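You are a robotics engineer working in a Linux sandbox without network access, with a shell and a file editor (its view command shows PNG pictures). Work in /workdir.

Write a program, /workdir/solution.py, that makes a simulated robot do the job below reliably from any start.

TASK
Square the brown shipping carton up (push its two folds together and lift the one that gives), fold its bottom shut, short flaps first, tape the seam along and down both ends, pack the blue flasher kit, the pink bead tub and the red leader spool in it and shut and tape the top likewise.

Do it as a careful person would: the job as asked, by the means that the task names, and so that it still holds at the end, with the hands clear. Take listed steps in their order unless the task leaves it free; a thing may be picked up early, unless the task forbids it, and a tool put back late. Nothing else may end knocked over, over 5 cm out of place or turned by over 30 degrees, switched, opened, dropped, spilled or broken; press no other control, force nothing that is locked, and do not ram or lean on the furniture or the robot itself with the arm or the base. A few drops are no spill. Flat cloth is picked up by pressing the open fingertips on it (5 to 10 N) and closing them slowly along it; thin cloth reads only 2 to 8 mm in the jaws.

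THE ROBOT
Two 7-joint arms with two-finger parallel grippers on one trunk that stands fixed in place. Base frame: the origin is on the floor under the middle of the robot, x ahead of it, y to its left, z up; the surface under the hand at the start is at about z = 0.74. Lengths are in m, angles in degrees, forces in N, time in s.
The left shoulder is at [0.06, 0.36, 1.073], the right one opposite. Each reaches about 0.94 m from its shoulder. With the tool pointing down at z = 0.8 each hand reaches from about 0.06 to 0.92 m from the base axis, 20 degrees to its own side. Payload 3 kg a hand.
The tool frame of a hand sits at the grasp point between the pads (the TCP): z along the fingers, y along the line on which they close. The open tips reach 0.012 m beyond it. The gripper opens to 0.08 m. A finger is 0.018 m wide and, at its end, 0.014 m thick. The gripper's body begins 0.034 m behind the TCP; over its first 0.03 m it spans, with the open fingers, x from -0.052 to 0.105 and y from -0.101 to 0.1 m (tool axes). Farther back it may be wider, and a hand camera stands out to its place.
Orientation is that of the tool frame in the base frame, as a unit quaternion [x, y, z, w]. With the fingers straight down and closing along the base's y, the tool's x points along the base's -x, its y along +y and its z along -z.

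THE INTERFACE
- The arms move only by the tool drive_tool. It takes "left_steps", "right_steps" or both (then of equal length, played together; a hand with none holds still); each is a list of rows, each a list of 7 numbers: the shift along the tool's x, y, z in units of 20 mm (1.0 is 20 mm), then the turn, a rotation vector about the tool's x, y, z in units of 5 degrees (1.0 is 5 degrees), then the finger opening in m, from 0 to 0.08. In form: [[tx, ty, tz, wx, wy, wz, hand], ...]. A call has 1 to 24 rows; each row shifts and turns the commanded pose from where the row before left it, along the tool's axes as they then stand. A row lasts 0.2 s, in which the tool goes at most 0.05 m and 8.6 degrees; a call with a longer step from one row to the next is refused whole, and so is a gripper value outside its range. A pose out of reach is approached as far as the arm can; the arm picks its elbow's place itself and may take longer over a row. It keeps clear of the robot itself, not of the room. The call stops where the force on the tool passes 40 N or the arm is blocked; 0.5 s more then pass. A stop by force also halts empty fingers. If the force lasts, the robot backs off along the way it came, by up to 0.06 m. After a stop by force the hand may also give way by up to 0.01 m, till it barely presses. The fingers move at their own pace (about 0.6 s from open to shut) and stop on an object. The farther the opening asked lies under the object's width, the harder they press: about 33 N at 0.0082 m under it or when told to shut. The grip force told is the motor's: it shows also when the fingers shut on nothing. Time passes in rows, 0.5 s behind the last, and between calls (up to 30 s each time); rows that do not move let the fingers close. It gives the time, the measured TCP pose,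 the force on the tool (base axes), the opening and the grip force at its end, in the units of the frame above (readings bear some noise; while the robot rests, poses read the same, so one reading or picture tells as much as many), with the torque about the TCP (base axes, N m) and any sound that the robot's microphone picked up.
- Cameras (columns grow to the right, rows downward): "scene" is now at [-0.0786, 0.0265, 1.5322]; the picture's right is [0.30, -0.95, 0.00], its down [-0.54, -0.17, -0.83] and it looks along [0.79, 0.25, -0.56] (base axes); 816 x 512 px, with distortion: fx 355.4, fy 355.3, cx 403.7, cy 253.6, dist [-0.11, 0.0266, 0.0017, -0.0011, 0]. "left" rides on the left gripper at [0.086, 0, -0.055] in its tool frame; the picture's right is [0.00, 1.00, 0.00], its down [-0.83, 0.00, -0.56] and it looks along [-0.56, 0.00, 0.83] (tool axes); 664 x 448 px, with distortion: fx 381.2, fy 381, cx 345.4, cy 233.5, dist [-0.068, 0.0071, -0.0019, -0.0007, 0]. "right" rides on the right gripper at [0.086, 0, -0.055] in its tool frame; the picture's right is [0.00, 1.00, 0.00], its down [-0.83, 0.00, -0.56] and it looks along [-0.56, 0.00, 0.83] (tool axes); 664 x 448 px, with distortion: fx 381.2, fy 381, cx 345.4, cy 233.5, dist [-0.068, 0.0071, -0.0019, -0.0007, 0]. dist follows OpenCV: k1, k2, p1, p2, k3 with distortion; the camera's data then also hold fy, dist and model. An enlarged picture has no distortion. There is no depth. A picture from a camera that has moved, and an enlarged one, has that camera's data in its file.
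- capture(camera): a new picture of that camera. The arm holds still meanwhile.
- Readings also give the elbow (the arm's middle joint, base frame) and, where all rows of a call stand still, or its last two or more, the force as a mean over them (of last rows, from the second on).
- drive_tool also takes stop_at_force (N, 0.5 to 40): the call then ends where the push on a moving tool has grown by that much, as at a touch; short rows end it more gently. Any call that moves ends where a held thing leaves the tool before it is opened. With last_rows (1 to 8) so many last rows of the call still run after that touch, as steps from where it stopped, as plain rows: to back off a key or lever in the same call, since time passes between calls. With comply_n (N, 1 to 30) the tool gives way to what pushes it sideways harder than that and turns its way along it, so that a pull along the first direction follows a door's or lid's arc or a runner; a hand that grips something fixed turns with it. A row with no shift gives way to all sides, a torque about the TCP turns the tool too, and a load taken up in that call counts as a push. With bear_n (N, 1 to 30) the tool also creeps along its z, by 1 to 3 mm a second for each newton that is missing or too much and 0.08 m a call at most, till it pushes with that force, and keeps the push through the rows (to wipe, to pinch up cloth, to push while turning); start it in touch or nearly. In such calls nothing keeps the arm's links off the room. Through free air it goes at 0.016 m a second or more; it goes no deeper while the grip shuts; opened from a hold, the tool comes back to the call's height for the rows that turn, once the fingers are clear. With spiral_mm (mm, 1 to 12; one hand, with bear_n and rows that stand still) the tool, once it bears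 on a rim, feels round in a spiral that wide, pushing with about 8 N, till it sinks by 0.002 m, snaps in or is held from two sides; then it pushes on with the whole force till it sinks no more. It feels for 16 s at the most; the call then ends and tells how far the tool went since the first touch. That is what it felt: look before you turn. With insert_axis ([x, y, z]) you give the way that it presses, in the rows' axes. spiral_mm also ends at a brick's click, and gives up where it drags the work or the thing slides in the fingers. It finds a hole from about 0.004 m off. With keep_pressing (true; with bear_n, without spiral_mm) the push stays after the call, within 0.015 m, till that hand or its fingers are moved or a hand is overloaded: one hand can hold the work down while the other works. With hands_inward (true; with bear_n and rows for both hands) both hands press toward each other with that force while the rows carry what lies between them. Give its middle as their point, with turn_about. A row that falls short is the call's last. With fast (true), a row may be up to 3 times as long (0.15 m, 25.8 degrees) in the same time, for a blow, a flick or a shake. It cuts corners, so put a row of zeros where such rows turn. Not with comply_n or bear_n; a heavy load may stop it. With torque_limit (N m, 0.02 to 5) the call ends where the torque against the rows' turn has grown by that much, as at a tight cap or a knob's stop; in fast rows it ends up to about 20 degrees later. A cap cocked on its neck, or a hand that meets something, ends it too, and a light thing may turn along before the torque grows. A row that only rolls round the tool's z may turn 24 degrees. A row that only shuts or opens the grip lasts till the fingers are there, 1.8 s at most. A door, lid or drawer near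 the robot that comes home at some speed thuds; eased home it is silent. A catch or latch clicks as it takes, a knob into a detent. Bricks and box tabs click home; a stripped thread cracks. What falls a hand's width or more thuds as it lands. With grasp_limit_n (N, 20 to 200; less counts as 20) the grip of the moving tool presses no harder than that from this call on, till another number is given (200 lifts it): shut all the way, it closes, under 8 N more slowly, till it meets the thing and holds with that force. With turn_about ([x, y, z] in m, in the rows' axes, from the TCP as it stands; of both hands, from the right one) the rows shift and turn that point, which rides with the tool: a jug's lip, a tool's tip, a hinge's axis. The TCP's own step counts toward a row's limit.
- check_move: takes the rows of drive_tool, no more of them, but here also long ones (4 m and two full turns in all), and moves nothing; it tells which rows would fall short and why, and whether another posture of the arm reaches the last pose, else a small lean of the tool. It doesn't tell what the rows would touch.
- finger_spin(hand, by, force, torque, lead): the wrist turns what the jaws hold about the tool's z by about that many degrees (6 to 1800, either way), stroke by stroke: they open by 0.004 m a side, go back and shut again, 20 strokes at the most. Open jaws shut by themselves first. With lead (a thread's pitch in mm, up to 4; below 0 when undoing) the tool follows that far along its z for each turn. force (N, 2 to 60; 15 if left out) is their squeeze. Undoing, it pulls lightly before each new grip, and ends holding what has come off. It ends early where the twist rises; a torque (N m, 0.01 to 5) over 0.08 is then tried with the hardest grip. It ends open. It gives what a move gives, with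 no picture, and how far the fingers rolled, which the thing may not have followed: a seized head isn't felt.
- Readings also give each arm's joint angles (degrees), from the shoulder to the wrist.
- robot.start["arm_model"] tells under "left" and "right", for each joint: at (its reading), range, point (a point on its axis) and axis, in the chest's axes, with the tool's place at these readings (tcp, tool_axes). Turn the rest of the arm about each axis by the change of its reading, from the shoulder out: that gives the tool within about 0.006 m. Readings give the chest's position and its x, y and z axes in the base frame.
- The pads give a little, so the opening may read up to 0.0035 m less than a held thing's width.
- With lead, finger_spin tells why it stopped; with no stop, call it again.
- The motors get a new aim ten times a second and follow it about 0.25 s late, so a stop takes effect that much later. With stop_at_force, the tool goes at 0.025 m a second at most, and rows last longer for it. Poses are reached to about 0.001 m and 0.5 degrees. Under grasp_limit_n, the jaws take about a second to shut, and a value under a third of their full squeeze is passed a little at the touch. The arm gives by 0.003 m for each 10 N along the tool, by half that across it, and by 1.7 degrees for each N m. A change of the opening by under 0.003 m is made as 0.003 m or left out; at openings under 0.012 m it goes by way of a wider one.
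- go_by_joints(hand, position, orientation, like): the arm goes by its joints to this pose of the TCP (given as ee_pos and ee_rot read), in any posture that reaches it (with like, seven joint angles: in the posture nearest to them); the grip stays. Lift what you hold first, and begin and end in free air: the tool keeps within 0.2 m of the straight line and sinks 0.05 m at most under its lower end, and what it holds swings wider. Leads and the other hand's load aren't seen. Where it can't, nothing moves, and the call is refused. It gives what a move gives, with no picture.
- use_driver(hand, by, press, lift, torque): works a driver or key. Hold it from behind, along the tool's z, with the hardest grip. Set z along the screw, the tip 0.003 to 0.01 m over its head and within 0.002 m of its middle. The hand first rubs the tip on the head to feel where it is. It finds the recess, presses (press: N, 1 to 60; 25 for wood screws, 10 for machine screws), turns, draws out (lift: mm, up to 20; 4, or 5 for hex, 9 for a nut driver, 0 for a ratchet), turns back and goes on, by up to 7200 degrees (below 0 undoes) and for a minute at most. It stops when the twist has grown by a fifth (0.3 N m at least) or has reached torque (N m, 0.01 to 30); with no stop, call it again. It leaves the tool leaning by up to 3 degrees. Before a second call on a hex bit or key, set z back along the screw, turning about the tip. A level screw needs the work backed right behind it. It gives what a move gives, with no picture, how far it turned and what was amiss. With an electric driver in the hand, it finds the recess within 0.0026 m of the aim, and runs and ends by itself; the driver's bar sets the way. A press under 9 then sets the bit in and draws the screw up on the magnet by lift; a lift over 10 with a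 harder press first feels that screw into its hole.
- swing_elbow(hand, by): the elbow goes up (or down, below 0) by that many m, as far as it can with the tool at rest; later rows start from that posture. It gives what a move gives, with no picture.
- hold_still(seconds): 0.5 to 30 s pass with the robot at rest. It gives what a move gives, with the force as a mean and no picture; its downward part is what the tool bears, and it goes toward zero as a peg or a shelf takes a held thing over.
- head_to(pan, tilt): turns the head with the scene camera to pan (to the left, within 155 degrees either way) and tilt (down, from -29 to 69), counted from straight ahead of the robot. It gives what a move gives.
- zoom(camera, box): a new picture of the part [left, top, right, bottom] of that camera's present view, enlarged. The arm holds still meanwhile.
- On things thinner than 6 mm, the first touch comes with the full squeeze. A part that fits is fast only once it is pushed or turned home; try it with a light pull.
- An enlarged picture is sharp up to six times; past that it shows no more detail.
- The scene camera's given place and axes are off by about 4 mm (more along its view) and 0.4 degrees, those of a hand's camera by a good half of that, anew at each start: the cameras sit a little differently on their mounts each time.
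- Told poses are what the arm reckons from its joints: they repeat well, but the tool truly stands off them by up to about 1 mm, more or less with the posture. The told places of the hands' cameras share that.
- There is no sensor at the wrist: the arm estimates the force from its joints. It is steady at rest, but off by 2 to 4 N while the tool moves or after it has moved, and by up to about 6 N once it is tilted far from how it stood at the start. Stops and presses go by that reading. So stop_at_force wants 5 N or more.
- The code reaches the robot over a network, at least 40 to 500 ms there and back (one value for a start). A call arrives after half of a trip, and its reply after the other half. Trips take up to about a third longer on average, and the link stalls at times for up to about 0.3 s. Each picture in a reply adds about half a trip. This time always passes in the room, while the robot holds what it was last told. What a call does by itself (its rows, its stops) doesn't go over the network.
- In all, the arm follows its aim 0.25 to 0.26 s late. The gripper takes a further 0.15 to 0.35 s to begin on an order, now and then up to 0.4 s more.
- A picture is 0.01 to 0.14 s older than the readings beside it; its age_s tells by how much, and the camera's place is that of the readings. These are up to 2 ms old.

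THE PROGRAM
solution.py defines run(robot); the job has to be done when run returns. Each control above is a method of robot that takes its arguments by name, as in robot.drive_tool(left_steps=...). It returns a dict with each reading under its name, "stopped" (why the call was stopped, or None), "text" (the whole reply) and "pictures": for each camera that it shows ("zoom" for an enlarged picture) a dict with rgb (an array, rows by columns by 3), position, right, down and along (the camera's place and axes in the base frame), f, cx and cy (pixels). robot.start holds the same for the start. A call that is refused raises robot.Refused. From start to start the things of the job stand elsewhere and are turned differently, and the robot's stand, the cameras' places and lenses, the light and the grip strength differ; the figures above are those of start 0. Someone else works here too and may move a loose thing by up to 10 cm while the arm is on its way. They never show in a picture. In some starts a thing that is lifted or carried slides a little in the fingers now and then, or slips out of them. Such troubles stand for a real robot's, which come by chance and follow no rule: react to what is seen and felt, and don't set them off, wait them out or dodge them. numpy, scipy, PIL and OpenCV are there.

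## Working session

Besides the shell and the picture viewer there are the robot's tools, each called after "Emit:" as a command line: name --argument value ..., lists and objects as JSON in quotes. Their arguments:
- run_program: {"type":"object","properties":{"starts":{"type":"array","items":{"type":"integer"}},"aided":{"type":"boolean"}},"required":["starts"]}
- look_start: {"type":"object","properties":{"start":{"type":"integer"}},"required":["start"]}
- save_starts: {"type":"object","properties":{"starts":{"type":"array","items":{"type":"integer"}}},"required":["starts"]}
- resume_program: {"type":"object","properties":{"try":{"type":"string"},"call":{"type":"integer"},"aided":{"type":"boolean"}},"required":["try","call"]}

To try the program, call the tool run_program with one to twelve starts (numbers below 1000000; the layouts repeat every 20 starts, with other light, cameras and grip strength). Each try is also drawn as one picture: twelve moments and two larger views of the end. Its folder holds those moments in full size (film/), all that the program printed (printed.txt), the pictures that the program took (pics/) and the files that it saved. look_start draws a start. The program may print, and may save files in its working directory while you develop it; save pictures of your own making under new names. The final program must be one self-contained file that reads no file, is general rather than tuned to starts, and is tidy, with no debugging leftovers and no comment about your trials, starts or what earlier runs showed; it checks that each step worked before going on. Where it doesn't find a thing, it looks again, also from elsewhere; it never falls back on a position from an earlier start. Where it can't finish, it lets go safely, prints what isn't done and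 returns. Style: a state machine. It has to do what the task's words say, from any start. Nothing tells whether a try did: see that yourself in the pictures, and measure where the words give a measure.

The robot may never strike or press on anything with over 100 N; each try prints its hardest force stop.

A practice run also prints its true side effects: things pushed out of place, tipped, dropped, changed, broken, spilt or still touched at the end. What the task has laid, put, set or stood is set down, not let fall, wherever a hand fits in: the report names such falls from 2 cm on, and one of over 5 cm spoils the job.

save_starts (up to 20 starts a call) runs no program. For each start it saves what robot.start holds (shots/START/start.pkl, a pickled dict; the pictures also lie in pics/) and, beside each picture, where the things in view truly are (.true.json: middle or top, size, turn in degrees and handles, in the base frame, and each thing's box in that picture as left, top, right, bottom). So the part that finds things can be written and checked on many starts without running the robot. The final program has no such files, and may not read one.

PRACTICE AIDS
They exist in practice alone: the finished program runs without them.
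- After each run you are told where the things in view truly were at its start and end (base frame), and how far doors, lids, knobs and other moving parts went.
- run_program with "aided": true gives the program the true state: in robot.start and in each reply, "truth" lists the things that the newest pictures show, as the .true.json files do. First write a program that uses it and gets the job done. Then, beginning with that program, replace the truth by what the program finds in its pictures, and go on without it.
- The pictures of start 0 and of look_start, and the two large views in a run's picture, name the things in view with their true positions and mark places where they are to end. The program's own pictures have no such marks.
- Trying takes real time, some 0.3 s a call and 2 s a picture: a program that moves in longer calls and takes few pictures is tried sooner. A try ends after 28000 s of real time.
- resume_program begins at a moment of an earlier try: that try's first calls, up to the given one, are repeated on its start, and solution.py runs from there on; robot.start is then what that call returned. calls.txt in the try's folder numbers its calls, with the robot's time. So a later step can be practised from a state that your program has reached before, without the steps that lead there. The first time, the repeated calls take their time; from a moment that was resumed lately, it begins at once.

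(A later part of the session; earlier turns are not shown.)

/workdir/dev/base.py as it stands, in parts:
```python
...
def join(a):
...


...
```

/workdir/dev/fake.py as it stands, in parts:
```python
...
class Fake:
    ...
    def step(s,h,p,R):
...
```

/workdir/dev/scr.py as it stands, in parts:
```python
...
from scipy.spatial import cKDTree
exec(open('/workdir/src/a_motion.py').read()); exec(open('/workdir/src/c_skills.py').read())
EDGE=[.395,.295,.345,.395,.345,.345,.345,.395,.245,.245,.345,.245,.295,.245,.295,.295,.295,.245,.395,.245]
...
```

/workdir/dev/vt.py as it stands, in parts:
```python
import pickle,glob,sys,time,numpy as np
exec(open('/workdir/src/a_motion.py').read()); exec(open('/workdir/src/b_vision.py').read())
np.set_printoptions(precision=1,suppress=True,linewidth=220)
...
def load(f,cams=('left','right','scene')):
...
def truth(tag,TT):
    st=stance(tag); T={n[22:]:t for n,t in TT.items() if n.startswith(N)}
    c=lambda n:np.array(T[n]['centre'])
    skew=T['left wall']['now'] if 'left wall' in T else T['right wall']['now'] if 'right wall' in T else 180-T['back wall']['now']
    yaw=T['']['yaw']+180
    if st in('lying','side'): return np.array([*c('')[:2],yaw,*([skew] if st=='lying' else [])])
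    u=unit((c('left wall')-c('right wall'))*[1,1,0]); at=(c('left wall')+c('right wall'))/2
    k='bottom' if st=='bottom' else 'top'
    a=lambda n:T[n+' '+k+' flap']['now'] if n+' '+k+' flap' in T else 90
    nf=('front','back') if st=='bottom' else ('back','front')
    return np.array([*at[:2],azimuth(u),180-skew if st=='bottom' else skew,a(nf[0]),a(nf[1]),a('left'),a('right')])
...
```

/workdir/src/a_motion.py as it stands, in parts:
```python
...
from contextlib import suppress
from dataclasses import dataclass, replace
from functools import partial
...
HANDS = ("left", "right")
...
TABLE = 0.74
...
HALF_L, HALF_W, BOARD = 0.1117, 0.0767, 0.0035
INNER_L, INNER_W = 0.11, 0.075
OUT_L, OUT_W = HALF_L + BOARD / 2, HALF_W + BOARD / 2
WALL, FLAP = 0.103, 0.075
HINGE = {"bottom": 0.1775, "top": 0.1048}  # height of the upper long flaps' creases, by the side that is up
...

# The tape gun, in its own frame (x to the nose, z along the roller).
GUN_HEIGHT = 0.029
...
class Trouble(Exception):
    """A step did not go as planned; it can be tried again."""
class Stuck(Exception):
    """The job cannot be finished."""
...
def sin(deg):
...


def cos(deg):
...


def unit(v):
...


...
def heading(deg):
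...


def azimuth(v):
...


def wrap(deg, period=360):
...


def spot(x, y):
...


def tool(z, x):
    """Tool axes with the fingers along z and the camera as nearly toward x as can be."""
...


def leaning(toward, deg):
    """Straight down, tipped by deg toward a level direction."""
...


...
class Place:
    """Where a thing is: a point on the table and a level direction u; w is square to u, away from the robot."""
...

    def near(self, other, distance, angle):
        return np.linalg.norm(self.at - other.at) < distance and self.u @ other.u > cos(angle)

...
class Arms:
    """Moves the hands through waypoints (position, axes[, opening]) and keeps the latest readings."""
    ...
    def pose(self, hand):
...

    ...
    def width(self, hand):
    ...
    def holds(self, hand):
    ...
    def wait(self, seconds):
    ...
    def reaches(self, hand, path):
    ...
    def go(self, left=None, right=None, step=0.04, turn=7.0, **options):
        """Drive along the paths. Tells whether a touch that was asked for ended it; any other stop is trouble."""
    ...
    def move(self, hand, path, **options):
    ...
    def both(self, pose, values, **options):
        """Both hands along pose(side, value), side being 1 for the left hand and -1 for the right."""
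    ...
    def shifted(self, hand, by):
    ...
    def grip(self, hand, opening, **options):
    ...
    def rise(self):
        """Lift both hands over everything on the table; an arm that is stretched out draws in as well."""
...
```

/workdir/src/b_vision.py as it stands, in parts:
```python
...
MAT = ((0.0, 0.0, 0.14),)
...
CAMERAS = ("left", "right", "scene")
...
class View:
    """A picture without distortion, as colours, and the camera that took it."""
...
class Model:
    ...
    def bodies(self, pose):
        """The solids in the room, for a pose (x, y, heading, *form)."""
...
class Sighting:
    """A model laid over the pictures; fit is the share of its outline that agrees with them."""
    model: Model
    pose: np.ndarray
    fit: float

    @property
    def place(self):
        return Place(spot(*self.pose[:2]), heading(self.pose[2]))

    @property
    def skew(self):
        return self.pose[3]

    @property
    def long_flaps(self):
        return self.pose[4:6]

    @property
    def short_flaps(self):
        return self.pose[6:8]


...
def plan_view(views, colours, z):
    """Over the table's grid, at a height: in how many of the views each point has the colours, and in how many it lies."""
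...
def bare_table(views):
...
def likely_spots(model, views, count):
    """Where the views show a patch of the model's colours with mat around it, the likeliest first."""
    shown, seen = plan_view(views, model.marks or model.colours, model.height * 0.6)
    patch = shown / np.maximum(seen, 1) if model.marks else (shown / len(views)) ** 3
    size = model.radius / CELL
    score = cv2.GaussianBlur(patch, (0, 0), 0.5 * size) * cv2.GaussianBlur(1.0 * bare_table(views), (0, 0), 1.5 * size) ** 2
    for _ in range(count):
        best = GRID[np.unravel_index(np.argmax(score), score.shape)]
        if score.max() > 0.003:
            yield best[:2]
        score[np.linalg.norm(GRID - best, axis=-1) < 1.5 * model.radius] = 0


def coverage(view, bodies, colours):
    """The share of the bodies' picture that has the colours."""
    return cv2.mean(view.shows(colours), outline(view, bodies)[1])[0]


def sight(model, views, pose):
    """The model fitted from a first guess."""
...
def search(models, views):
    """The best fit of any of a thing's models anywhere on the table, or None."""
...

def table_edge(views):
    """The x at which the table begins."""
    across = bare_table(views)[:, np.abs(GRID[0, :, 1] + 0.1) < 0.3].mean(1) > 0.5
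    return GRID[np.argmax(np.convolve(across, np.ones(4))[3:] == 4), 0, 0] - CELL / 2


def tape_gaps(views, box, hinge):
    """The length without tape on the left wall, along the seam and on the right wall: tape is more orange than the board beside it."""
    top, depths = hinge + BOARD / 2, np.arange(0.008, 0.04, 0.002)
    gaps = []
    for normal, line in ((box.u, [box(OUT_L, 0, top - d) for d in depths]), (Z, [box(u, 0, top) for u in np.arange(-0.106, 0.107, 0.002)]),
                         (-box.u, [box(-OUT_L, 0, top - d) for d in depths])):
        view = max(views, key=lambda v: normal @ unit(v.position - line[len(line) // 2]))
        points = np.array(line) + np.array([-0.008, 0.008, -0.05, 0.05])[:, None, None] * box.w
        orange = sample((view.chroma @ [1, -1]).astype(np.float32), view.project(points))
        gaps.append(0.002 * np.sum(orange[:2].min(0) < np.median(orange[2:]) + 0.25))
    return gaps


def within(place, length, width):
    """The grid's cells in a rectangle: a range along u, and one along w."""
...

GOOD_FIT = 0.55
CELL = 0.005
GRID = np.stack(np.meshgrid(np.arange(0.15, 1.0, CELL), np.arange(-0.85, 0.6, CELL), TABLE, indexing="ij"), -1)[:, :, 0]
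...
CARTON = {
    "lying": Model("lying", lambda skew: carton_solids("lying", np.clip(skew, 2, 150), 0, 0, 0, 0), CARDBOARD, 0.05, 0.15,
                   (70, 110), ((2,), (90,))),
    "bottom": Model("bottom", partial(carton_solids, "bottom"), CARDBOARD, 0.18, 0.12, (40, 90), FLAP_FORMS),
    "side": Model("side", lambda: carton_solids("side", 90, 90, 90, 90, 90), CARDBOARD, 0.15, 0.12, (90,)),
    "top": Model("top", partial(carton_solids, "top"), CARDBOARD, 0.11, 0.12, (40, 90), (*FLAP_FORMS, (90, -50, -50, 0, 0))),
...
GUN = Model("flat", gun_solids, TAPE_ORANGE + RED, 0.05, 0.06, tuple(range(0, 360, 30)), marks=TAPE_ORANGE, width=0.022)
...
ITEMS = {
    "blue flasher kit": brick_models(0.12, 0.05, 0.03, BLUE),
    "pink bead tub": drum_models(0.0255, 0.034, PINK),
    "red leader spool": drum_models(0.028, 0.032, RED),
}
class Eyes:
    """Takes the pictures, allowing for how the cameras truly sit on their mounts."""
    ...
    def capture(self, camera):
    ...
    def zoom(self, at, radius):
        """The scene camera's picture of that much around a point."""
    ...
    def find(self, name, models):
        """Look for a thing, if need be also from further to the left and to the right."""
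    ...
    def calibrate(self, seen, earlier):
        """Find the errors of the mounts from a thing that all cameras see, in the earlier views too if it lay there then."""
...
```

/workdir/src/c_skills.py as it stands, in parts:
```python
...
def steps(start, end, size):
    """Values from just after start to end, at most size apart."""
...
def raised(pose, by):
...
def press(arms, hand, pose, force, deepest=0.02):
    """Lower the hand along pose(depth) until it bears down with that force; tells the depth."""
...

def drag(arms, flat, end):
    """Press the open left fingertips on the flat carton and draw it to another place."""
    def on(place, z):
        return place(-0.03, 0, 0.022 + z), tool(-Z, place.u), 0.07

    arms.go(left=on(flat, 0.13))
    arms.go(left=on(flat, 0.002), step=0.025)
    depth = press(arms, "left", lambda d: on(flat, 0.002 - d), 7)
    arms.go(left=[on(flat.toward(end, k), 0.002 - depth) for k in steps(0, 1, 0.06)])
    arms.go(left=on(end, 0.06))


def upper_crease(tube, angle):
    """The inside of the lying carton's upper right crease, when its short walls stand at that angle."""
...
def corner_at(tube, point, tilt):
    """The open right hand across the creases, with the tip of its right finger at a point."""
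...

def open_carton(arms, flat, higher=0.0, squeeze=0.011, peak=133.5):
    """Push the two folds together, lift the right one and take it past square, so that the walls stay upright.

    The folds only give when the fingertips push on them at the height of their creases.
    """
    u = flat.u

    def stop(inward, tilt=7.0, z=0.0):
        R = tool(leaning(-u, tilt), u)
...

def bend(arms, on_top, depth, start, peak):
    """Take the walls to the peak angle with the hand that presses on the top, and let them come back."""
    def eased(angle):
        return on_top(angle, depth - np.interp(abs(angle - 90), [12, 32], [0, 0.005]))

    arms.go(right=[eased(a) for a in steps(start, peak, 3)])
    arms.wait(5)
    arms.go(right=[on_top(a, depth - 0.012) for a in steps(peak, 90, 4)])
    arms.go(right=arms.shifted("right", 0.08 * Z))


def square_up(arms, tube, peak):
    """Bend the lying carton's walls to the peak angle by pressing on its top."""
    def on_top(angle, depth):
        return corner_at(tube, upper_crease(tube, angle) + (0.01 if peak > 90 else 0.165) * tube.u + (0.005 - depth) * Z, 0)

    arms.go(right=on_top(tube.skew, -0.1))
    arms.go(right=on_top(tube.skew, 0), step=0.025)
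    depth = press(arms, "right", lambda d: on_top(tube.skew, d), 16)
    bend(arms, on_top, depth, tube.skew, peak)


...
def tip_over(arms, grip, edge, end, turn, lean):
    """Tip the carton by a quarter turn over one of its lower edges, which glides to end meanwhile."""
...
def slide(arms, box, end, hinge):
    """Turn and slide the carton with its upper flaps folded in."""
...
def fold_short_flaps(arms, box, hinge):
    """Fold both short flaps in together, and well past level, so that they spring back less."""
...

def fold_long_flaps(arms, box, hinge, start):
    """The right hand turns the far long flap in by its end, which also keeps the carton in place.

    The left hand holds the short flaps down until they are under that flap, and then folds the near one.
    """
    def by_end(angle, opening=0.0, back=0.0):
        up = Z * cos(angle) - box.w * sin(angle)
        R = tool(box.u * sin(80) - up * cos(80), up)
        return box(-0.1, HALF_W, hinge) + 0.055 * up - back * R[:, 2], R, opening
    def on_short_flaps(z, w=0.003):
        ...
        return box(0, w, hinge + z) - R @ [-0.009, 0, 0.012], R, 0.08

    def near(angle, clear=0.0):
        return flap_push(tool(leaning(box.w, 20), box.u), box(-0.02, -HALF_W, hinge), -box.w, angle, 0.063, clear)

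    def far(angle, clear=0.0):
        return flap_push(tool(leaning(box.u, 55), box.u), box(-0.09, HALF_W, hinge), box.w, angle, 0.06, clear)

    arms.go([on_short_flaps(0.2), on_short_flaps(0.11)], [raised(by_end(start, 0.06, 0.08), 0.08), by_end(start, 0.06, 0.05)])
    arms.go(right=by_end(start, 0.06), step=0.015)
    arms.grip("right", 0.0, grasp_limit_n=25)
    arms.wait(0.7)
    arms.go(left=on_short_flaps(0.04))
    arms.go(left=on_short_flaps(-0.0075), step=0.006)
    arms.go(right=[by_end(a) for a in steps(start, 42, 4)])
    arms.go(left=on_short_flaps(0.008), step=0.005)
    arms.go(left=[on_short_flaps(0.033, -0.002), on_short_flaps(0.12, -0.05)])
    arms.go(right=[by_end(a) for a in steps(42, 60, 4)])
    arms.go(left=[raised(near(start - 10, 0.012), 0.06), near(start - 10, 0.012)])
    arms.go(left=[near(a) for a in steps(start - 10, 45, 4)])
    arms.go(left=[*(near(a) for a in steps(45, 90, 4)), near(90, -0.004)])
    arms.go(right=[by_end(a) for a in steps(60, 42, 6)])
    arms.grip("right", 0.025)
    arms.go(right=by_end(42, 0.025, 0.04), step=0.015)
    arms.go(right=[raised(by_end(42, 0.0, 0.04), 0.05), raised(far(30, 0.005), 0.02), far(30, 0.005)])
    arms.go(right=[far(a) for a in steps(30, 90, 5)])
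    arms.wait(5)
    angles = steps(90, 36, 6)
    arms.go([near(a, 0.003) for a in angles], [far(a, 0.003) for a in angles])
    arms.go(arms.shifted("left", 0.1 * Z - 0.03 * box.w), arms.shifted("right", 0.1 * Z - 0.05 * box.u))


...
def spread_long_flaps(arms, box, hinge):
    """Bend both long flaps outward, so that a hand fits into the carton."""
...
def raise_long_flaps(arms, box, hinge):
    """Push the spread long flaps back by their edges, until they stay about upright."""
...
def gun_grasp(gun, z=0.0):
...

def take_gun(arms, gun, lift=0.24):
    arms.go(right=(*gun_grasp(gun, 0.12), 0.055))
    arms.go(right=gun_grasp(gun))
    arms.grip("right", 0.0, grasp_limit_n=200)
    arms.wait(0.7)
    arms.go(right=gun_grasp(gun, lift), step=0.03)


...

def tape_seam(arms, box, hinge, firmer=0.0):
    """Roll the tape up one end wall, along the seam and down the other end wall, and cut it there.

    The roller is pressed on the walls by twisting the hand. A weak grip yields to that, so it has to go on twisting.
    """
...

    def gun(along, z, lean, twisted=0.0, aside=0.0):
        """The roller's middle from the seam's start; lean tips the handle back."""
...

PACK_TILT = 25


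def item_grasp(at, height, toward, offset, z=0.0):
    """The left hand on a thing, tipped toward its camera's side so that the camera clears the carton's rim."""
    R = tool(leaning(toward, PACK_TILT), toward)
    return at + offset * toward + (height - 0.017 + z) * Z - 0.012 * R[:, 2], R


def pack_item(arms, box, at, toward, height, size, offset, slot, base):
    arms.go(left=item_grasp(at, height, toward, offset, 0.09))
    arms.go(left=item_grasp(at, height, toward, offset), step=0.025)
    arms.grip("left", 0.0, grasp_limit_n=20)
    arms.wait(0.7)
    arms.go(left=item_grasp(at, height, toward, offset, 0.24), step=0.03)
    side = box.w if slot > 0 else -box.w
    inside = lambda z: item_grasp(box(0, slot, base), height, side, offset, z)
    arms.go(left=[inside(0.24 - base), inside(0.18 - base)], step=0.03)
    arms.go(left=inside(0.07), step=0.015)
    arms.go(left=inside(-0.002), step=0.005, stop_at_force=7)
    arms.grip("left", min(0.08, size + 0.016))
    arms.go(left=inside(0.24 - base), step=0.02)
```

```bash
cd /workdir/dev; python3 - <<'E'
p='vt.py'; s=open(p).read()
s=s.replace("u=unit((c('left wall')-c('right wall'))*[1,1,0]); at=(c('left wall')+c('right wall'))/2","""if 'left wall' not in T or 'right wall' not in T: return np.zeros(8)*np.nan
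    u=unit((c('left wall')-c('right wall'))*[1,1,0]); at=(c('left wall')+c('right wall'))/2""")
open(p,'w').write(s)
E
time python3 v14.py
```

```text
../runs/061_start1 | edge 0.288/0.295 right -0.78 cal 0.97 |  kit f [-2.2  0.4] 0.91 |  tub u [-2.2 -0.8] 0.94 | pool u [-1.5 -0.6] 0.93 |  gun f [-1.4  3. ] 0.87 | 
   lying lying 0.98 bottom 0.00 [-1.5  0.  -0.1  0.2] | 
   bottom_open bottom 0.92 lying 0.00 [-0.8  0.3 -0.4 -0.1  2.4  1.9 -0.9  1.6] | 
   bottom_taped bottom 0.95 [-2.   0.3 -0.2 -0.4 -4.2 -3.7 -6.4  0.5] | 
   bottom_back bottom 0.94 side 0.00 [-1.4  0.5 -0.2  0.1 -8.5 -4.9 -2.  -1.5] gaps [ 0.  0. 32.] | 
   lying_shut side 0.98 bottom 0.00 top 0.79 [-1.5  0.8  0.2] | 
   top_empty top 0.95 side 0.60 [-1.1  0.7  0.1  0.1  0.4  1.3  0.7  1.3]
../runs/061_start17 | edge 0.243/0.245 right -0.68 cal 0.98 |  kit f [-0.2 -0.3] 0.94 |  tub u [1.2 0.1] 0.93 | pool u [ 0.3 -1.8] 0.86 |  gun f [0.6 0. ] 0.86 | 
   lying lying 0.99 bottom 0.00 [ 0.3 -0.5  0.2  0.1] | 
   bottom_open bottom 0.90 lying 0.00 [ 0.5 -0.6 -0.1 -0.3  0.4  1.6  0.8  0.7] | 
   bottom_taped bottom 0.97 [-0.7  1.3  0.  -0.9  1.9  0.7  2.7  0.3] | 
   bottom_back bottom 0.94 side 0.61 [ 0.4 -0.4  0.2 -0.1  0.6  0.3 -5.7 -1. ] gaps [ 32. 214.  32.] | 
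   lying_shut side 0.64 bottom 0.00 top 0.61 [-0.7  0.5 -0.4] | 
   top_empty top 0.00 side 0.00 None
../runs/061_start18 | edge 0.388/0.395 right -0.78 cal 0.99 |  kit f [-2.5 -2.5] 0.96 |  tub u [-1.1 -3.2] 0.89 | pool u [-1.9 -2.9] 0.90 |  gun f [-0.2  0.5] 0.80 | 
   lying lying 0.96 bottom 0.00 [-1.4 -2.1  0.   0.3] | 
   bottom_open bottom 0.91 lying 0.00 [-0.9 -1.8  0.1  0.1 -0.1  1.9  3.4  1.3] | 
   bottom_taped bottom 0.86 [-0.9 -1.8 -0.3 -0.1  2.4  2.4 -0.7 -0.2] | 
   bottom_back bottom 0.97 side 0.56 [-1.6 -1.5 -0.1  0.1  0.6  0.6  3.7  2.6] gaps [ 32. 214.  32.] | 
   lying_shut side 0.70 bottom 0.00 top 0.57 [-2.3 -1.5  0.5] | 
   top_empty top 0.00 side 0.00 None
../runs/061_start4 | edge 0.338/0.345 right -0.78 cal 0.98 |  kit f [-2.7  0.3] 0.96 |  tub u [-0.9 -0.8] 0.88 | pool u [-2.3 -0. ] 0.89 |  gun f [0.2 3.4] 0.85 | 
   lying lying 0.97 bottom 0.00 [-1.   1.9  0.1  0.2] | 
   bottom_open bottom 0.92 lying 0.00 [-1.1  0.8  0.   0.1 -3.8  1.3 -0.1  1.2] | 
   bottom_taped bottom 0.98 [-0.9  0.9 -0.1 -0.1 -1.7 -2.4 -0.7 -1.4] | 
   bottom_back bottom 0.92 side 0.00 [-1.   1.2  0.   0.  -0.6 -0.8 -0.1 -1.5] gaps [ 0. 14. 32.] | 
   lying_shut side 0.98 bottom 0.00 top 0.79 [-1.1  2.1  0.5] | 
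   top_empty top 0.97 side 0.59 [-1.1  1.4  0.3  0.1 -2.6  1.2  1.2  1. ]
../runs/066_start10 | edge 0.338/0.345 right -0.67 cal 0.98 |  kit f [-2.3 -1.5] 0.95 |  tub u [-1.8 -1.9] 0.84 | pool None |  gun f [-2.1  0.1] 0.85 | 
   lying lying 0.99 bottom 0.00 [-2.6 -0.3 -0.2  0.4] | 
   bottom_open bottom 0.94 lying 0.00 [-2.2 -0.6  0.   0.1 -0.2  1.1  0.4  1.2] | 
   bottom_taped bottom 0.91 [-1.8  0.1 -0.2 -0.1 -3.7 -4.9 -3.3  0. ] | 
   bottom_back bottom 0.92 side 0.62 [ -2.1  -0.6  -0.2   0.    3.3 -10.3  -1.7  -6.9] gaps [0. 0. 0.] | 
   lying_shut side 0.97 bottom 0.58 top 0.71 [-1.4 -0.5  0.2] | 
   top_empty top 0.96 side 0.64 [-2.2 -0.1 -0.1  0.3  2.8  1.2  1.   0.5] | 
   top_taped top 0.96 [nan nan nan nan nan nan nan nan] | 
   top_back top 0.97 [-1.7 -0.8 -0.1  0.1 -2.9 -3.3 -8.  -8.1] gaps [0. 0. 0.]
../runs/066_start13 | edge 0.243/0.245 right -0.74 cal 0.99 |  kit f [-2.3 -0.8] 0.96 |  tub u [-1.3 -2.4] 0.93 | pool u [-0.8 -1.8] 0.85 |  gun f [-0.4  3.8] 0.87 | 
   lying lying 0.95 bottom 0.00 [-2.   1.5  0.1  0.2] | 
   bottom_open bottom 0.89 lying 0.00 [-1.1  1.  -0.2 -0.2  0.5  2.2 -2.1  1.7] | 
   bottom_taped bottom 0.90 [-2.4  1.2  0.1 -0.  -4.2 -2.7  0.3  0. ] | 
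   bottom_back bottom 0.90 side 0.00 [-2.   1.1 -0.1 -0.1 -0.6  0.4 -2.  -1.4] gaps [0. 0. 0.] | 
   lying_shut side 0.94 bottom 0.00 top 0.78 [-1.9  1.3  0.1] | 
   top_empty top 0.94 side 0.60 [-1.6  0.9 -0.1  0.1  0.6  1.4  1.6  1.3] | 
   top_taped top 0.97 [nan nan nan nan nan nan nan nan] | 
   top_back top 0.97 [-1.3  0.7  0.1 -0.1 -0.8 -0.8 -6.6 -8.2] gaps [0. 0. 0.]
../runs/066_start15 | edge 0.293/0.295 right -0.78 cal 1.00 |  kit f [ 0.6 -3.4] 0.96 |  tub u [ 0.5 -5. ] 0.93 | pool u [ 0.6 -4.2] 0.86 |  gun f [ 1.7 -0.5] 0.84 | 
   lying lying 0.97 bottom 0.00 [ 1.5 -2.1  0.1  0.2] | 
   bottom_open bottom 0.94 lying 0.00 [ 1.2 -2.7 -0.2  0.1  2.9  1.7 -0.7  1.2]
../runs/066_start2 | edge 0.343/0.345 right -0.73 cal 0.96 |  kit f [-0.4  0.4] 0.96 |  tub u [0.8 0.3] 0.89 | pool u [ 0.1 -1. ] 0.89 |  gun f [0.3 0.8] 0.83 | 
   lying lying 0.98 bottom 0.00 [ 0.1  0.7 -0.1 -0.1] | 
   bottom_open bottom 0.96 lying 0.00 [ 0.5 -0.1 -0.1 -0.1 -3.4  1.4 -0.6  1.2] | 
   bottom_taped bottom 0.91 [ 0.4 -0.1 -0.2 -0.1 -5.  -3.4  0.2  0.1] | 
   bottom_back bottom 0.91 side 0.60 [  0.2   0.    0.   -0.  -12.2  -9.4  -0.8  -1.8] gaps [  0. 106.   0.] | 
   lying_shut side 0.97 bottom 0.00 top 0.60 [ 0.5 -0.1 -0. ] | 
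   top_empty top 0.95 side 0.62 [ 1.   0.2 -0.   0.4 -3.3  1.4  0.1  1.3]
../runs/066_start3 | edge 0.388/0.395 right -0.72 cal 0.98 |  kit f [ 0.1 -0.7] 0.89 |  tub u [-0.7 -0.9] 0.92 | pool u [-0.3 -0.6] 0.91 |  gun f [0.2 2.2] 0.82 | 
   lying lying 0.97 bottom 0.00 [0.5 1.  0.2 0. ] | 
   bottom_open bottom 0.86 lying 0.00 [-0.3  1.3  0.   0.3 -5.4  0.8  0.   2.2]
../runs/066_start8 | edge 0.243/0.245 right -0.68 cal 0.99 |  kit f [ 2.5 -3.9] 0.93 |  tub u [ 3.1 -3.6] 0.92 | pool u [ 3.  -4.9] 0.85 |  gun f [ 3.5 -0.2] 0.86 | 
   lying lying 0.95 bottom 0.00 [ 3.5 -2.2 -0.1  0. ] | 
   bottom_open bottom 0.97 lying 0.00 [ 3.5 -1.7 -0.  -0.6  0.6  1.8  0.5  0.7] | 
   bottom_taped bottom 0.94 [ 2.4  0.1 -0.  -0.2 -6.  -5.3 -6.7  0. ] | 
   bottom_back bottom 0.93 side 0.58 [  2.9  -1.7  -0.3  -0.1  -1.3   1.1 -23.9  -7.4] gaps [0. 0. 0.] | 
   lying_shut side 0.95 bottom 0.00 top 0.77 [ 3.6 -1.9 -0.4] | 
   top_empty top 0.95 side 0.64 [ 3.2 -1.2  0.2  0.1  0.5  1.1  0.7  1. ]
real	1m41.895s
user	3m5.432s
sys	0m0.652s
```

```bash
cd /workdir/dev; cat > v15.py <<'E'
from vt import *
tag,vs,T,r=load(glob.glob('../runs/066_start10/look_*first.pkl')[0]); m=ITEMS['red leader spool'][0]; t=T['red leader spool']['centre']; print(t)
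for at in likely_spots(m,vs,14): s=sight(m,vs,[*at,0]); print(at*1000,s.pose*1000,'%.2f'%s.fit)
s=sight(m,vs,[*t[:2],0]); print(s.pose*1000,s.fit)
E
python3 v15.py
```

```text
[0.469, 0.279, 0.756]
[ 415. -350.] [ 426.4 -360.1 -467.5] 0.22
[ 460. -345.] [   485.3   -338.1 -10320.5] 0.16
[ 440. -385.] [ 425.6 -360.3 1384.3] 0.22
[ 385. -380.] [   426.4   -360.3 -12317.2] 0.18
[ 500. -360.] [  423.   -359.9 -8797.2] 0.22
[ 565. -380.] [ 570.3 -299.5    0. ] 0.00
[ 490. -315.] [  570.5  -299.2 15000. ] 0.00
[ 375. -335.] [ 489.1 -338.5 -405.2] 0.20
[ 595. -285.] [ 570.5 -299.     0. ] 0.00
[ 595. -350.] [  570.5  -299.2 15000. ] 0.00
[490. 270.] [ 467.   276.6 -883. ] 0.81
[ 555. -270.] [  570.8  -298.  -3000. ] 0.00
[450. 285.] [  467.6   276.8 -4323.6] 0.77
[ 435. -310.] [ 571.5 -299.5    0. ] 0.00
[ 467.1  276.6 -932.9] 0.8082191780821918
```

```bash
cd /workdir; python3 - <<'E'
p='/workdir/src/b_vision.py'; s=open(p).read()
a=s.index("    for _ in range(count):\n        best"); b=s.index("def coverage")
s=s[:a]+'''    peaks = (score == cv2.dilate(score, np.ones((7, 7)))) & (score > 0.003)
    return GRID[peaks][np.argsort(-score[peaks])[:count], :2]


'''+s[b:]
a=s.index("def table_edge"); b=s.index("def tape_gaps")
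s=s[:a]+'''def table_corner(views):
    """The x at which the table begins, and the y at which it ends on the right."""
    bare, xs, ys = bare_table(views), GRID[:, 0, 0], GRID[0, :, 1]
    front = xs[np.argmax(np.convolve(bare[:, np.abs(ys + 0.1) < 0.3].mean(1) > 0.5, np.ones(4))[3:] == 4)]
    return front, ys[np.argmax(bare[np.abs(xs - front - 0.14) < 0.11].mean(0) > 0.3)]


'''+s[b:]
s=s.replace("GOOD_FIT = 0.55","GOOD_FIT = 0.62")
open(p,'w').write(s)

p='/workdir/src/c_skills.py'; s=open(p).read()
a=s.index("def open_carton"); b=s.index("def bend")
s=s[:a]+'''def open_carton(arms, flat, skew, higher):
    """Push the two folds together, lift the right one and take it past square, so that the walls stay upright.

    The folds only give when the fingertips push on them at the height of their creases.
    """
    u = flat.u

    def on_fold(side, angle, gap=None, z=0.0):
        inward = np.interp(angle, [8, 30, 84], [0.011, 0.004, 0.002]) if gap is None else -gap
        if side < 0:
            return corner_at(flat, upper_crease(flat, angle) + inward * u + (z + higher + np.interp(angle, [2, 8], [0, 0.002])) * Z, 10)
        R = tool(leaning(-u, np.interp(angle, [40, 58, 80], [7, 18, 33])), u)
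        return flat(INNER_L - inward, 0, z + np.interp(angle, [40, 58, 80], [0.0048, 0.009, 0.016])) - R @ [-0.009, 0, 0.012], R, 0.04

    def on_top(angle, depth):
        return corner_at(flat, upper_crease(flat, angle) + 0.002 * u + (0.002 - depth) * Z, 4)

    start = skew if skew > 8 else 2
    arms.both(lambda s, z: on_fold(s, start, 0.012, z), [0.13, 0.04])
    if arms.both(lambda s, z: on_fold(s, start, 0.012, z), [0], step=0.007, stop_at_force=12):
        raise Trouble("the carton is under the fingers")
    arms.both(on_fold, [start], step=0.003)
    arms.go(right=on_fold(-1, max(start, 8)), step=0.003)
    arms.both(on_fold, [a for a in (*steps(8, 34, 1.5), *steps(34, 84, 2.5)) if a > start])
    arms.go(right=on_top(84, 0), turn=2)
    depth = press(arms, "right", lambda d: on_top(84, d), 18)
    arms.go(left=[arms.shifted("left", 0.02 * u + 0.04 * Z), (flat(0.22, 0.03, 0.25), tool(-Z, u))])
    bend(arms, on_top, depth, 84, 133.5)


'''+s[b:]
s=s.replace("def square_up(arms, tube, peak):","def square_up(arms, tube, skew, peak):").replace("tube.skew","skew")
s=s.replace("""    arms.go(right=on_top(skew, -0.1))
    arms.go(right=on_top(skew, 0), step=0.025)
""","""    arms.go(right=on_top(skew, -0.1))
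    arms.go(right=on_top(skew, 0), step=0.025)
""")
s=s.replace("def fold_long_flaps(arms, box, hinge, start):","def fold_long_flaps(arms, box, hinge, angles):")
s=s.replace("""    arms.go([on_short_flaps(0.2), on_short_flaps(0.11)], [raised(by_end(start""","""    outside, start = np.clip(angles, -16, 38) - [10, 0]
    arms.go([on_short_flaps(0.2), on_short_flaps(0.11)], [raised(by_end(start""")
s=s.replace("near(start - 10, 0.012)","near(outside, 0.012)").replace("steps(start - 10, 45, 4)","steps(outside, 45, 4)")
s=s.replace("""    angles = steps(90, 36, 6)
    arms.go([near(a, 0.003) for a in angles], [far(a, 0.003) for a in angles])
""","""    arms.both(lambda s, a: (near if s > 0 else far)(a, 0.003), steps(90, 36, 6))
""")
s=s.replace("""    arms.wait(0.7)
    arms.go(left=on_short_flaps(0.04))""","""    arms.wait(0.7)
    if arms.width("right") < 0.0008:
        raise Trouble("the fingers missed the far flap")
    arms.go(left=on_short_flaps(0.04))""")
a=s.index("def take_gun"); b=s.index("def tape_seam")
s=s[:a]+'''def take_gun(arms, gun, lift):
    grasp(arms, "right", gun_grasp(gun), GUN.width, 200)
    arms.go(right=gun_grasp(gun, lift), step=0.03)


def lay_gun(arms, end, lift, via):
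    arms.go(right=[arms.shifted("right", max(0, gun_grasp(end, lift)[0][2] - arms.aim["right"][0][2]) * Z),
                   gun_grasp(via, lift), gun_grasp(end, 0.015)], step=0.03, turn=6)
    arms.go(right=gun_grasp(end), step=0.005)
    arms.grip("right", 0.05)
    arms.go(right=gun_grasp(end, 0.15))


'''+s[b:]
s=s.replace('''def drag(arms, flat, end):''','''def grasp(arms, hand, pose, width, force):
    """Go gently down around a thing of that width and shut the fingers on it."""
    if arms.move(hand, pose, step=0.005, stop_at_force=10):
        raise Trouble("something is under the fingers")
    arms.grip(hand, 0.0, grasp_limit_n=force)
    arms.wait(0.7)
    if abs(arms.width(hand) - width) > 0.006:
        arms.grip(hand, min(0.08, arms.width(hand) + 0.02))
        raise Trouble("the fingers did not shut on what they should")


def drag(arms, flat, end):''')
a=s.index("PACK_TILT = 25")
s=s[:a]+'''PACK_TILT = 25
CARRY_HEIGHT = 0.21


def item_grasp(model, at, toward, z=0.0):
    """The left hand on a thing, tipped toward its camera's side so that the camera clears the carton's rim."""
    R = tool(leaning(toward, PACK_TILT), toward)
    offset = 0.014 if model.radius > model.width / 2 else 0.0
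    tips = 0.018 if model.stance == "rolling" else model.height - 0.017
    return at + offset * toward + (tips + z) * Z - 0.012 * R[:, 2], R


def grasp_directions(seen, views):
    """The ways to turn the hand for a thing, those with the most room for the fingers, the hand and the wrist first."""
    at, half = seen.place.at, seen.model.width / 2
    taken = ~bare_table(views) & (plan_view(views, MAT, 0)[1] > 0) & (GRID[..., 0] > table_corner(views)[0])
    tall = cv2.morphologyEx(taken.astype(np.uint8), cv2.MORPH_OPEN, np.ones((15, 15)))

    def cost(toward):
        hand = Place(at, toward)
        fingers = within(hand, (-0.02, 0.02), (-half - 0.026, half + 0.026)) & ~within(hand, (-1, 1), (-half - 0.008, half + 0.008))
        body = within(hand, (-0.09, 0.02), (-0.11, 0.11)) | within(hand, (-0.17, 0.1), (-0.05, 0.05))
        return 4 * taken[fingers].mean() + 4 * tall[body].mean() + (wrap(azimuth(toward) - 170) / 180) ** 2

    turns = range(0, 360, 15 if seen.model.stance == "upright" else 180)
    return sorted((heading(seen.pose[2] + turn) for turn in turns), key=cost)


def lower_item(arms, model, at, toward):
    """Carry the thing in the left hand to a point, lower it until it rests, let it go and lift the hand out."""
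    def above(z):
        return item_grasp(model, at, toward, z)

    high = above(TABLE + CARRY_HEIGHT - at[2])
    arms.go(left=[arms.shifted("left", max(0, high[0][2] - arms.aim["left"][0][2]) * Z), high], step=0.03)
    arms.go(left=above(0.08), step=0.015)
    arms.go(left=above(-0.003), step=0.005, stop_at_force=7)
    arms.grip("left", min(0.08, model.width + 0.016))
    arms.go(left=raised(high, 0.03), step=0.02)


'''
open(p,'w').write(s)
E
cat > src/d_job.py <<'E'
# ---------------------------------------------------------------- the job

class Bench:
    """Where each part of the job is done. It follows from the table's corner and from how far right the things to pack lie."""

    def __init__(self, front, right, things):
        y = np.clip(things - 0.28, -0.25, -0.11)
        work_y = max(y, np.interp(front, [0.295, 0.395], [-0.22, -0.16]))
        self.front = front
        self.flat = Place(spot(max(front + 0.15, 0.46), y), Y)
        self.work = Place(spot(max(front + 0.12, 0.45), work_y), Y)
        self.laid = Place(spot(max(front + 0.229, 0.579), work_y), Y)
        self.taping = Place(spot(np.interp(front, [0.245, 0.395], [0.42, 0.525]), np.interp(front, [0.345, 0.395], [-0.21, -0.19])),
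                            heading(np.interp(front, [0.245, 0.395], [45, 25])))
        self.gun = Place(spot(front + 0.15, max(y - 0.45, right + 0.05)), heading(-20))


class Job:
    """A state machine. Each state looks whether its aim is reached; if so it names the next state, if not it acts and comes again."""

    MOST_VISITS = 9
    MOST_STRIPS = 3
    SLOTS = dict(zip(ITEMS, (-0.002, -0.03, 0.03)))  # across the carton; the round things go on top of the kit

    def __init__(self, robot):
        self.arms = Arms(robot)
        self.eyes = Eyes(self.arms)
        self.earlier = [View(camera, picture) for camera, picture in robot.start["pictures"].items()]
        self.undone = ["square the carton up", "fold the bottom shut", "tape the bottom", *(f"pack the {name}" for name in ITEMS),
                       "fold the top shut", "tape the top", "put the tape gun back"]
        self.up = "bottom"         # the carton's side that is being shut
        self.strips = 0            # of tape on that side
        self.floor = 0.004         # the height in the carton at which the next thing comes to rest
        self.bench = self.gun = self.gun_home = None
        self.put_down = {}         # for each hand, how it gets rid of what it holds
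        self.visits = Counter()
        self.retries = 0           # earlier visits to the present state

    def run(self):
        state = self.survey
        while state:
            key = state.__name__, self.up, sum(step.startswith("pack") for step in self.undone)
            self.retries = self.visits[key]
            self.visits[key] += 1
            try:
                if self.retries >= self.MOST_VISITS:
                    raise Stuck(f"{state.__name__} keeps failing")
                state = state()
            except Trouble as trouble:
                print(f"{state.__name__}: {trouble}")
                self.let_go()
            except Stuck as reason:
                print(f"Giving up: {reason}")
                self.let_go()
                state = self.return_gun if self.gun_home and state != self.return_gun else None
        print("Not done: " + "; ".join(self.undone) if self.undone else "The carton is packed and taped.")

    # ------------------------------------------------------------ shared by the states

    def done(self, step):
        self.undone = [s for s in self.undone if s != step]

    def let_go(self):
        """Set down what a hand holds, and draw the hands back along their fingers and up."""
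        arms = self.arms
        for hand in HANDS:
            with suppress(Trouble):
                if arms.holds(hand):
                    self.put_down[hand]()
        for hand in HANDS:
            with suppress(Trouble):
                if arms.holds(hand):
                    arms.move(hand, arms.shifted(hand, (TABLE + 0.02 - arms.aim[hand][0][2]) * Z), step=0.005, stop_at_force=8)
                if arms.opening[hand] == 0 and arms.width(hand) > 0.0008:
                    arms.grip(hand, min(0.08, arms.width(hand) + 0.02))
        with suppress(Trouble):
            arms.go(**{h: arms.shifted(h, -0.03 * arms.aim[h][1][:, 2]) for h in HANDS}, step=0.015)
        arms.rise()

    def carton(self, *stances):
        return self.eyes.find("carton", [CARTON[stance] for stance in stances or [self.up]])

    def confirm(self, hand, seen, hover):
        """Look at a thing from just above it, for someone may have moved it meanwhile; tells where it is."""
        self.arms.move(hand, hover)
        now = sight(seen.model, [self.eyes.capture(hand)], seen.pose)
        if now.fit < 0.5 or np.linalg.norm(now.place.at - seen.place.at) > 0.025:
            raise Trouble("the thing is no longer where it was")
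        self.arms.move(hand, (hover[-1][0] + now.place.at - seen.place.at, hover[-1][1]))
        return now.place

    def find_gun(self):
        self.arms.go(right=(*gun_grasp(self.gun, 0.22), 0.08))
        views = [self.eyes.capture("right"), self.eyes.zoom(self.gun.at, 0.3)]
        seen = search([GUN], views) or self.eyes.find("tape gun", [GUN])
        self.gun = seen.place
        return seen

    def pick_gun(self, seen, lift):
        self.gun = self.confirm("right", seen, [(*gun_grasp(seen.place, z), 0.06) for z in (0.15, 0.045)])
        self.gun_home = self.gun_home or self.gun
        self.put_down["right"] = partial(lay_gun, self.arms, self.gun, lift, self.gun)
        take_gun(self.arms, self.gun, lift)

    def move_gun(self, seen, end):
        """Carry the gun just over the table, along its front edge."""
        self.pick_gun(seen, 0.015)
        via = Place(spot(self.bench.front + 0.16, np.clip(self.gun_home.at[1] - 0.09, *sorted((self.gun.at[1], end.at[1])))), heading(-5))
        lay_gun(self.arms, end, 0.015, via)
        self.gun = end

    def lies_inside(self, marks, box):
        """Whether the left hand's camera, which is over the carton, sees the marks in it."""
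        shown = plan_view([self.eyes.capture("left")], marks, 0.04)[0]
        return shown[within(box, (-INNER_L, INNER_L), (-INNER_W, INNER_W))].sum() * CELL ** 2 > 3e-4

    # ------------------------------------------------------------ states

    def survey(self):
        self.eyes.mounts = dict.fromkeys(CAMERAS, np.zeros(6))
        self.eyes.calibrate(self.carton("lying"), self.earlier)
        corner = table_corner(self.eyes.views + self.earlier)
        things = [self.eyes.find(name, models) for name, models in ITEMS.items()]
        self.gun = self.eyes.find("tape gun", [GUN]).place
        self.bench = Bench(*corner, min(np.vstack(seen.model.bodies(seen.pose))[:, 1].min() for seen in things))
        self.eyes.middle = self.bench.work.at
        return self.make_room

    def make_room(self):
        seen = self.find_gun()
        if seen.place.near(self.bench.gun, 0.03, 15):
            return self.draw_out
        self.move_gun(seen, self.bench.gun)
        return self.make_room

    def draw_out(self):
        flat = self.carton("lying").place
        if flat.near(self.bench.flat, 0.025, 8):
            return self.open_up
        drag(self.arms, flat, self.bench.flat)
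        return self.draw_out

    def open_up(self):
        seen = self.carton("lying")
        if seen.skew > 55:
            return self.square
        if seen.skew < 10 and not seen.place.near(self.bench.flat, 0.04, 12):
            return self.draw_out
        open_carton(self.arms, seen.place, seen.skew, (0, 0.0012, -0.0008)[self.retries % 3])
        return self.open_up

    def square(self):
        seen = self.carton("lying")
        if abs(seen.skew - 90) < (2.5 if self.retries < 4 else 5):
            return self.stand_up
        if seen.skew <= 55:
            return self.open_up
        square_up(self.arms, seen.place, seen.skew, min(134, 124 + 2 * (90 - seen.skew)) if seen.skew < 90 else 76)
        return self.square

    def stand_up(self):
        seen = self.carton("lying", "bottom")
        if seen.model.stance == "bottom":
            self.done("square the carton up")
            return self.fold_short
        if abs(seen.skew - 90) > 5:
            return self.square
        tube, work = seen.place, self.bench.work
        tip_over(self.arms, tube(-0.135 * cos(seen.skew) / sin(seen.skew), -0.035, 0.135), tube.shifted(WALL / 2 + FLAP - 0.001),
                 work.shifted(-OUT_W), 90, 10)
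        return self.stand_up

    def fold_short(self):
        seen = self.carton()
        if min(seen.short_flaps) > 40:
            return self.fold_long
        fold_short_flaps(self.arms, seen.place, HINGE[self.up])
        return self.fold_short

    def fold_long(self):
        seen = self.carton()
        if min(seen.short_flaps) < 35:
            return self.fold_short
        if min(seen.long_flaps) > 38:
            self.done(f"fold the {self.up} shut")
            return self.turn_for_tape
        if min(seen.long_flaps) < -30:
            raise_long_flaps(self.arms, seen.place, HINGE[self.up])
        else:
            fold_long_flaps(self.arms, seen.place, HINGE[self.up], seen.long_flaps)
        return self.fold_long

    def turn_for_tape(self):
        box = self.carton().place
        if box.near(self.bench.taping, 0.025, 7):
            return self.tape
        slide(self.arms, box, self.bench.taping, HINGE[self.up])
        return self.turn_for_tape

    def tape(self):
        box = self.carton().place
        if not box.near(self.bench.taping, 0.03, 9):
            return self.turn_for_tape
        seen = self.find_gun()
        if not seen.place.near(self.bench.gun, 0.08, 30):
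            self.move_gun(seen, self.bench.gun)
            return self.tape
        self.pick_gun(seen, 0.24)
        tape_seam(self.arms, box, HINGE[self.up], 5 * self.strips)
        self.strips += 1
        return self.lay_gun_aside

    def lay_gun_aside(self):
        if self.arms.holds("right"):
            self.gun = self.bench.gun
            lay_gun(self.arms, self.gun, 0.24, self.gun)
        elif not (seen := self.find_gun()).place.near(self.bench.gun, 0.04, 20):
            self.move_gun(seen, self.bench.gun)
        else:
            return self.turn_back
        return self.lay_gun_aside

    def turn_back(self):
        box, end = self.carton().place, self.bench.work
        if self.up == "top":
            end = Place(spot(end.at[0], max(end.at[1], self.gun_home.at[1] + 0.27)), Y)
        if box.near(end, 0.025, 7):
            return self.check_tape
        slide(self.arms, box, end, HINGE[self.up])
        return self.turn_back

    def check_tape(self):
        box = self.carton().place
        if max(tape_gaps(self.eyes.views, box, HINGE[self.up])) > 0.007:
            if self.strips >= self.MOST_STRIPS:
                raise Stuck("the tape does not stick all along")
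            print(f"check_tape: the tape on the {self.up} has a gap")
            return self.turn_for_tape
        self.done(f"tape the {self.up}")
        self.strips = 0
        return self.lay_down if self.up == "bottom" else self.return_gun

    def lay_down(self):
        seen = self.carton("bottom", "side")
        if seen.model.stance == "side":
            return self.set_upright
        tip_over(self.arms, seen.place(0, 0.055, 0.16), seen.place.shifted(-OUT_W), self.bench.laid, -90, -78)
        return self.lay_down

    def set_upright(self):
        seen = self.carton("side", "top")
        if seen.model.stance == "top":
            self.up = "top"
            return self.spread
        tip_over(self.arms, seen.place(0, 0.033, 0.135), seen.place.shifted(-WALL / 2 - BOARD / 2), self.bench.work.shifted(OUT_W), -90, -70)
        return self.set_upright

    def spread(self):
        seen = self.carton()
        if max(seen.long_flaps) < -35:
            return self.pack
        spread_long_flaps(self.arms, seen.place, HINGE["top"])
        return self.spread

    def pack(self):
        name = next((name for name in ITEMS if f"pack the {name}" in self.undone), None)
        if not name:
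            return self.fold_short
        arms, box, models = self.arms, self.carton().place, ITEMS[name]
        if not (seen := search(models, self.eyes.views)):
            arms.go(left=item_grasp(models[0], box.at, -box.w, 0.25))
            if self.lies_inside(models[0].marks, box):
                self.done(f"pack the {name}")
                self.floor = 0.004 + models[0].height
                return self.pack
            seen = self.eyes.find(name, models)
        model, at = seen.model, seen.place.at
        arms.go(left=item_grasp(model, at, -X, 0.25))
        views = [*self.eyes.views, self.eyes.capture("left")]
        for toward in grasp_directions(seen, views)[:6]:
            hover = [(*item_grasp(model, at, toward, z), min(0.08, model.width + 0.024)) for z in (0.2, 0.045)]
            if arms.reaches("left", [*hover, item_grasp(model, at, toward)]):
                break
        else:
            raise Stuck(f"the {name} is out of reach")
        place = self.confirm("left", seen, hover)
        if model.stance != "upright":
            toward = place.u * np.sign(place.u @ toward)
        self.put_down["left"] = partial(lower_item, arms, model, place.at, toward)
        grasp(arms, "left", item_grasp(model, place.at, toward), model.width, 20)
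        slot = self.SLOTS[name]
        lower_item(arms, model, box(0, slot, self.floor), box.w * np.sign(slot))
        if self.lies_inside(model.colours, box):
            self.done(f"pack the {name}")
            self.floor = max(self.floor, 0.004 + model.height) if name == next(iter(ITEMS)) else self.floor
        return self.pack

    def return_gun(self):
        seen = self.find_gun()
        if not seen.place.near(self.gun_home, 0.02, 10):
            self.move_gun(seen, self.gun_home)
            return self.return_gun
        self.done("put the tape gun back")
        self.arms.rise()
        return None


def run(robot):
    Job(robot).run()
E
python3 - <<'E'
p='/workdir/src/a_motion.py'; s=open(p).read()
s=s.replace('''    def near(self, other''','''    def shifted(self, w):
        return Place(self(0, w), self.u)

    def near(self, other''').replace("from dataclasses import dataclass, replace","from dataclasses import dataclass")
open(p,'w').write(s)
E
grep -h "gripped" runs/066_*/log.txt | cut -c1-40 | sort | awk '{print $3}' | sort | uniq -c
```

```text
      1 0.0003:
      2 0.0032:
      2 0.0033:
      2 0.0034:
      3 0.0035:
      1 0.0468:
      3 0.0488:
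      2 0.0491:
      1 0.0509:
      2 0.0511:
      2 0.0551:
      1 0.0554:
```

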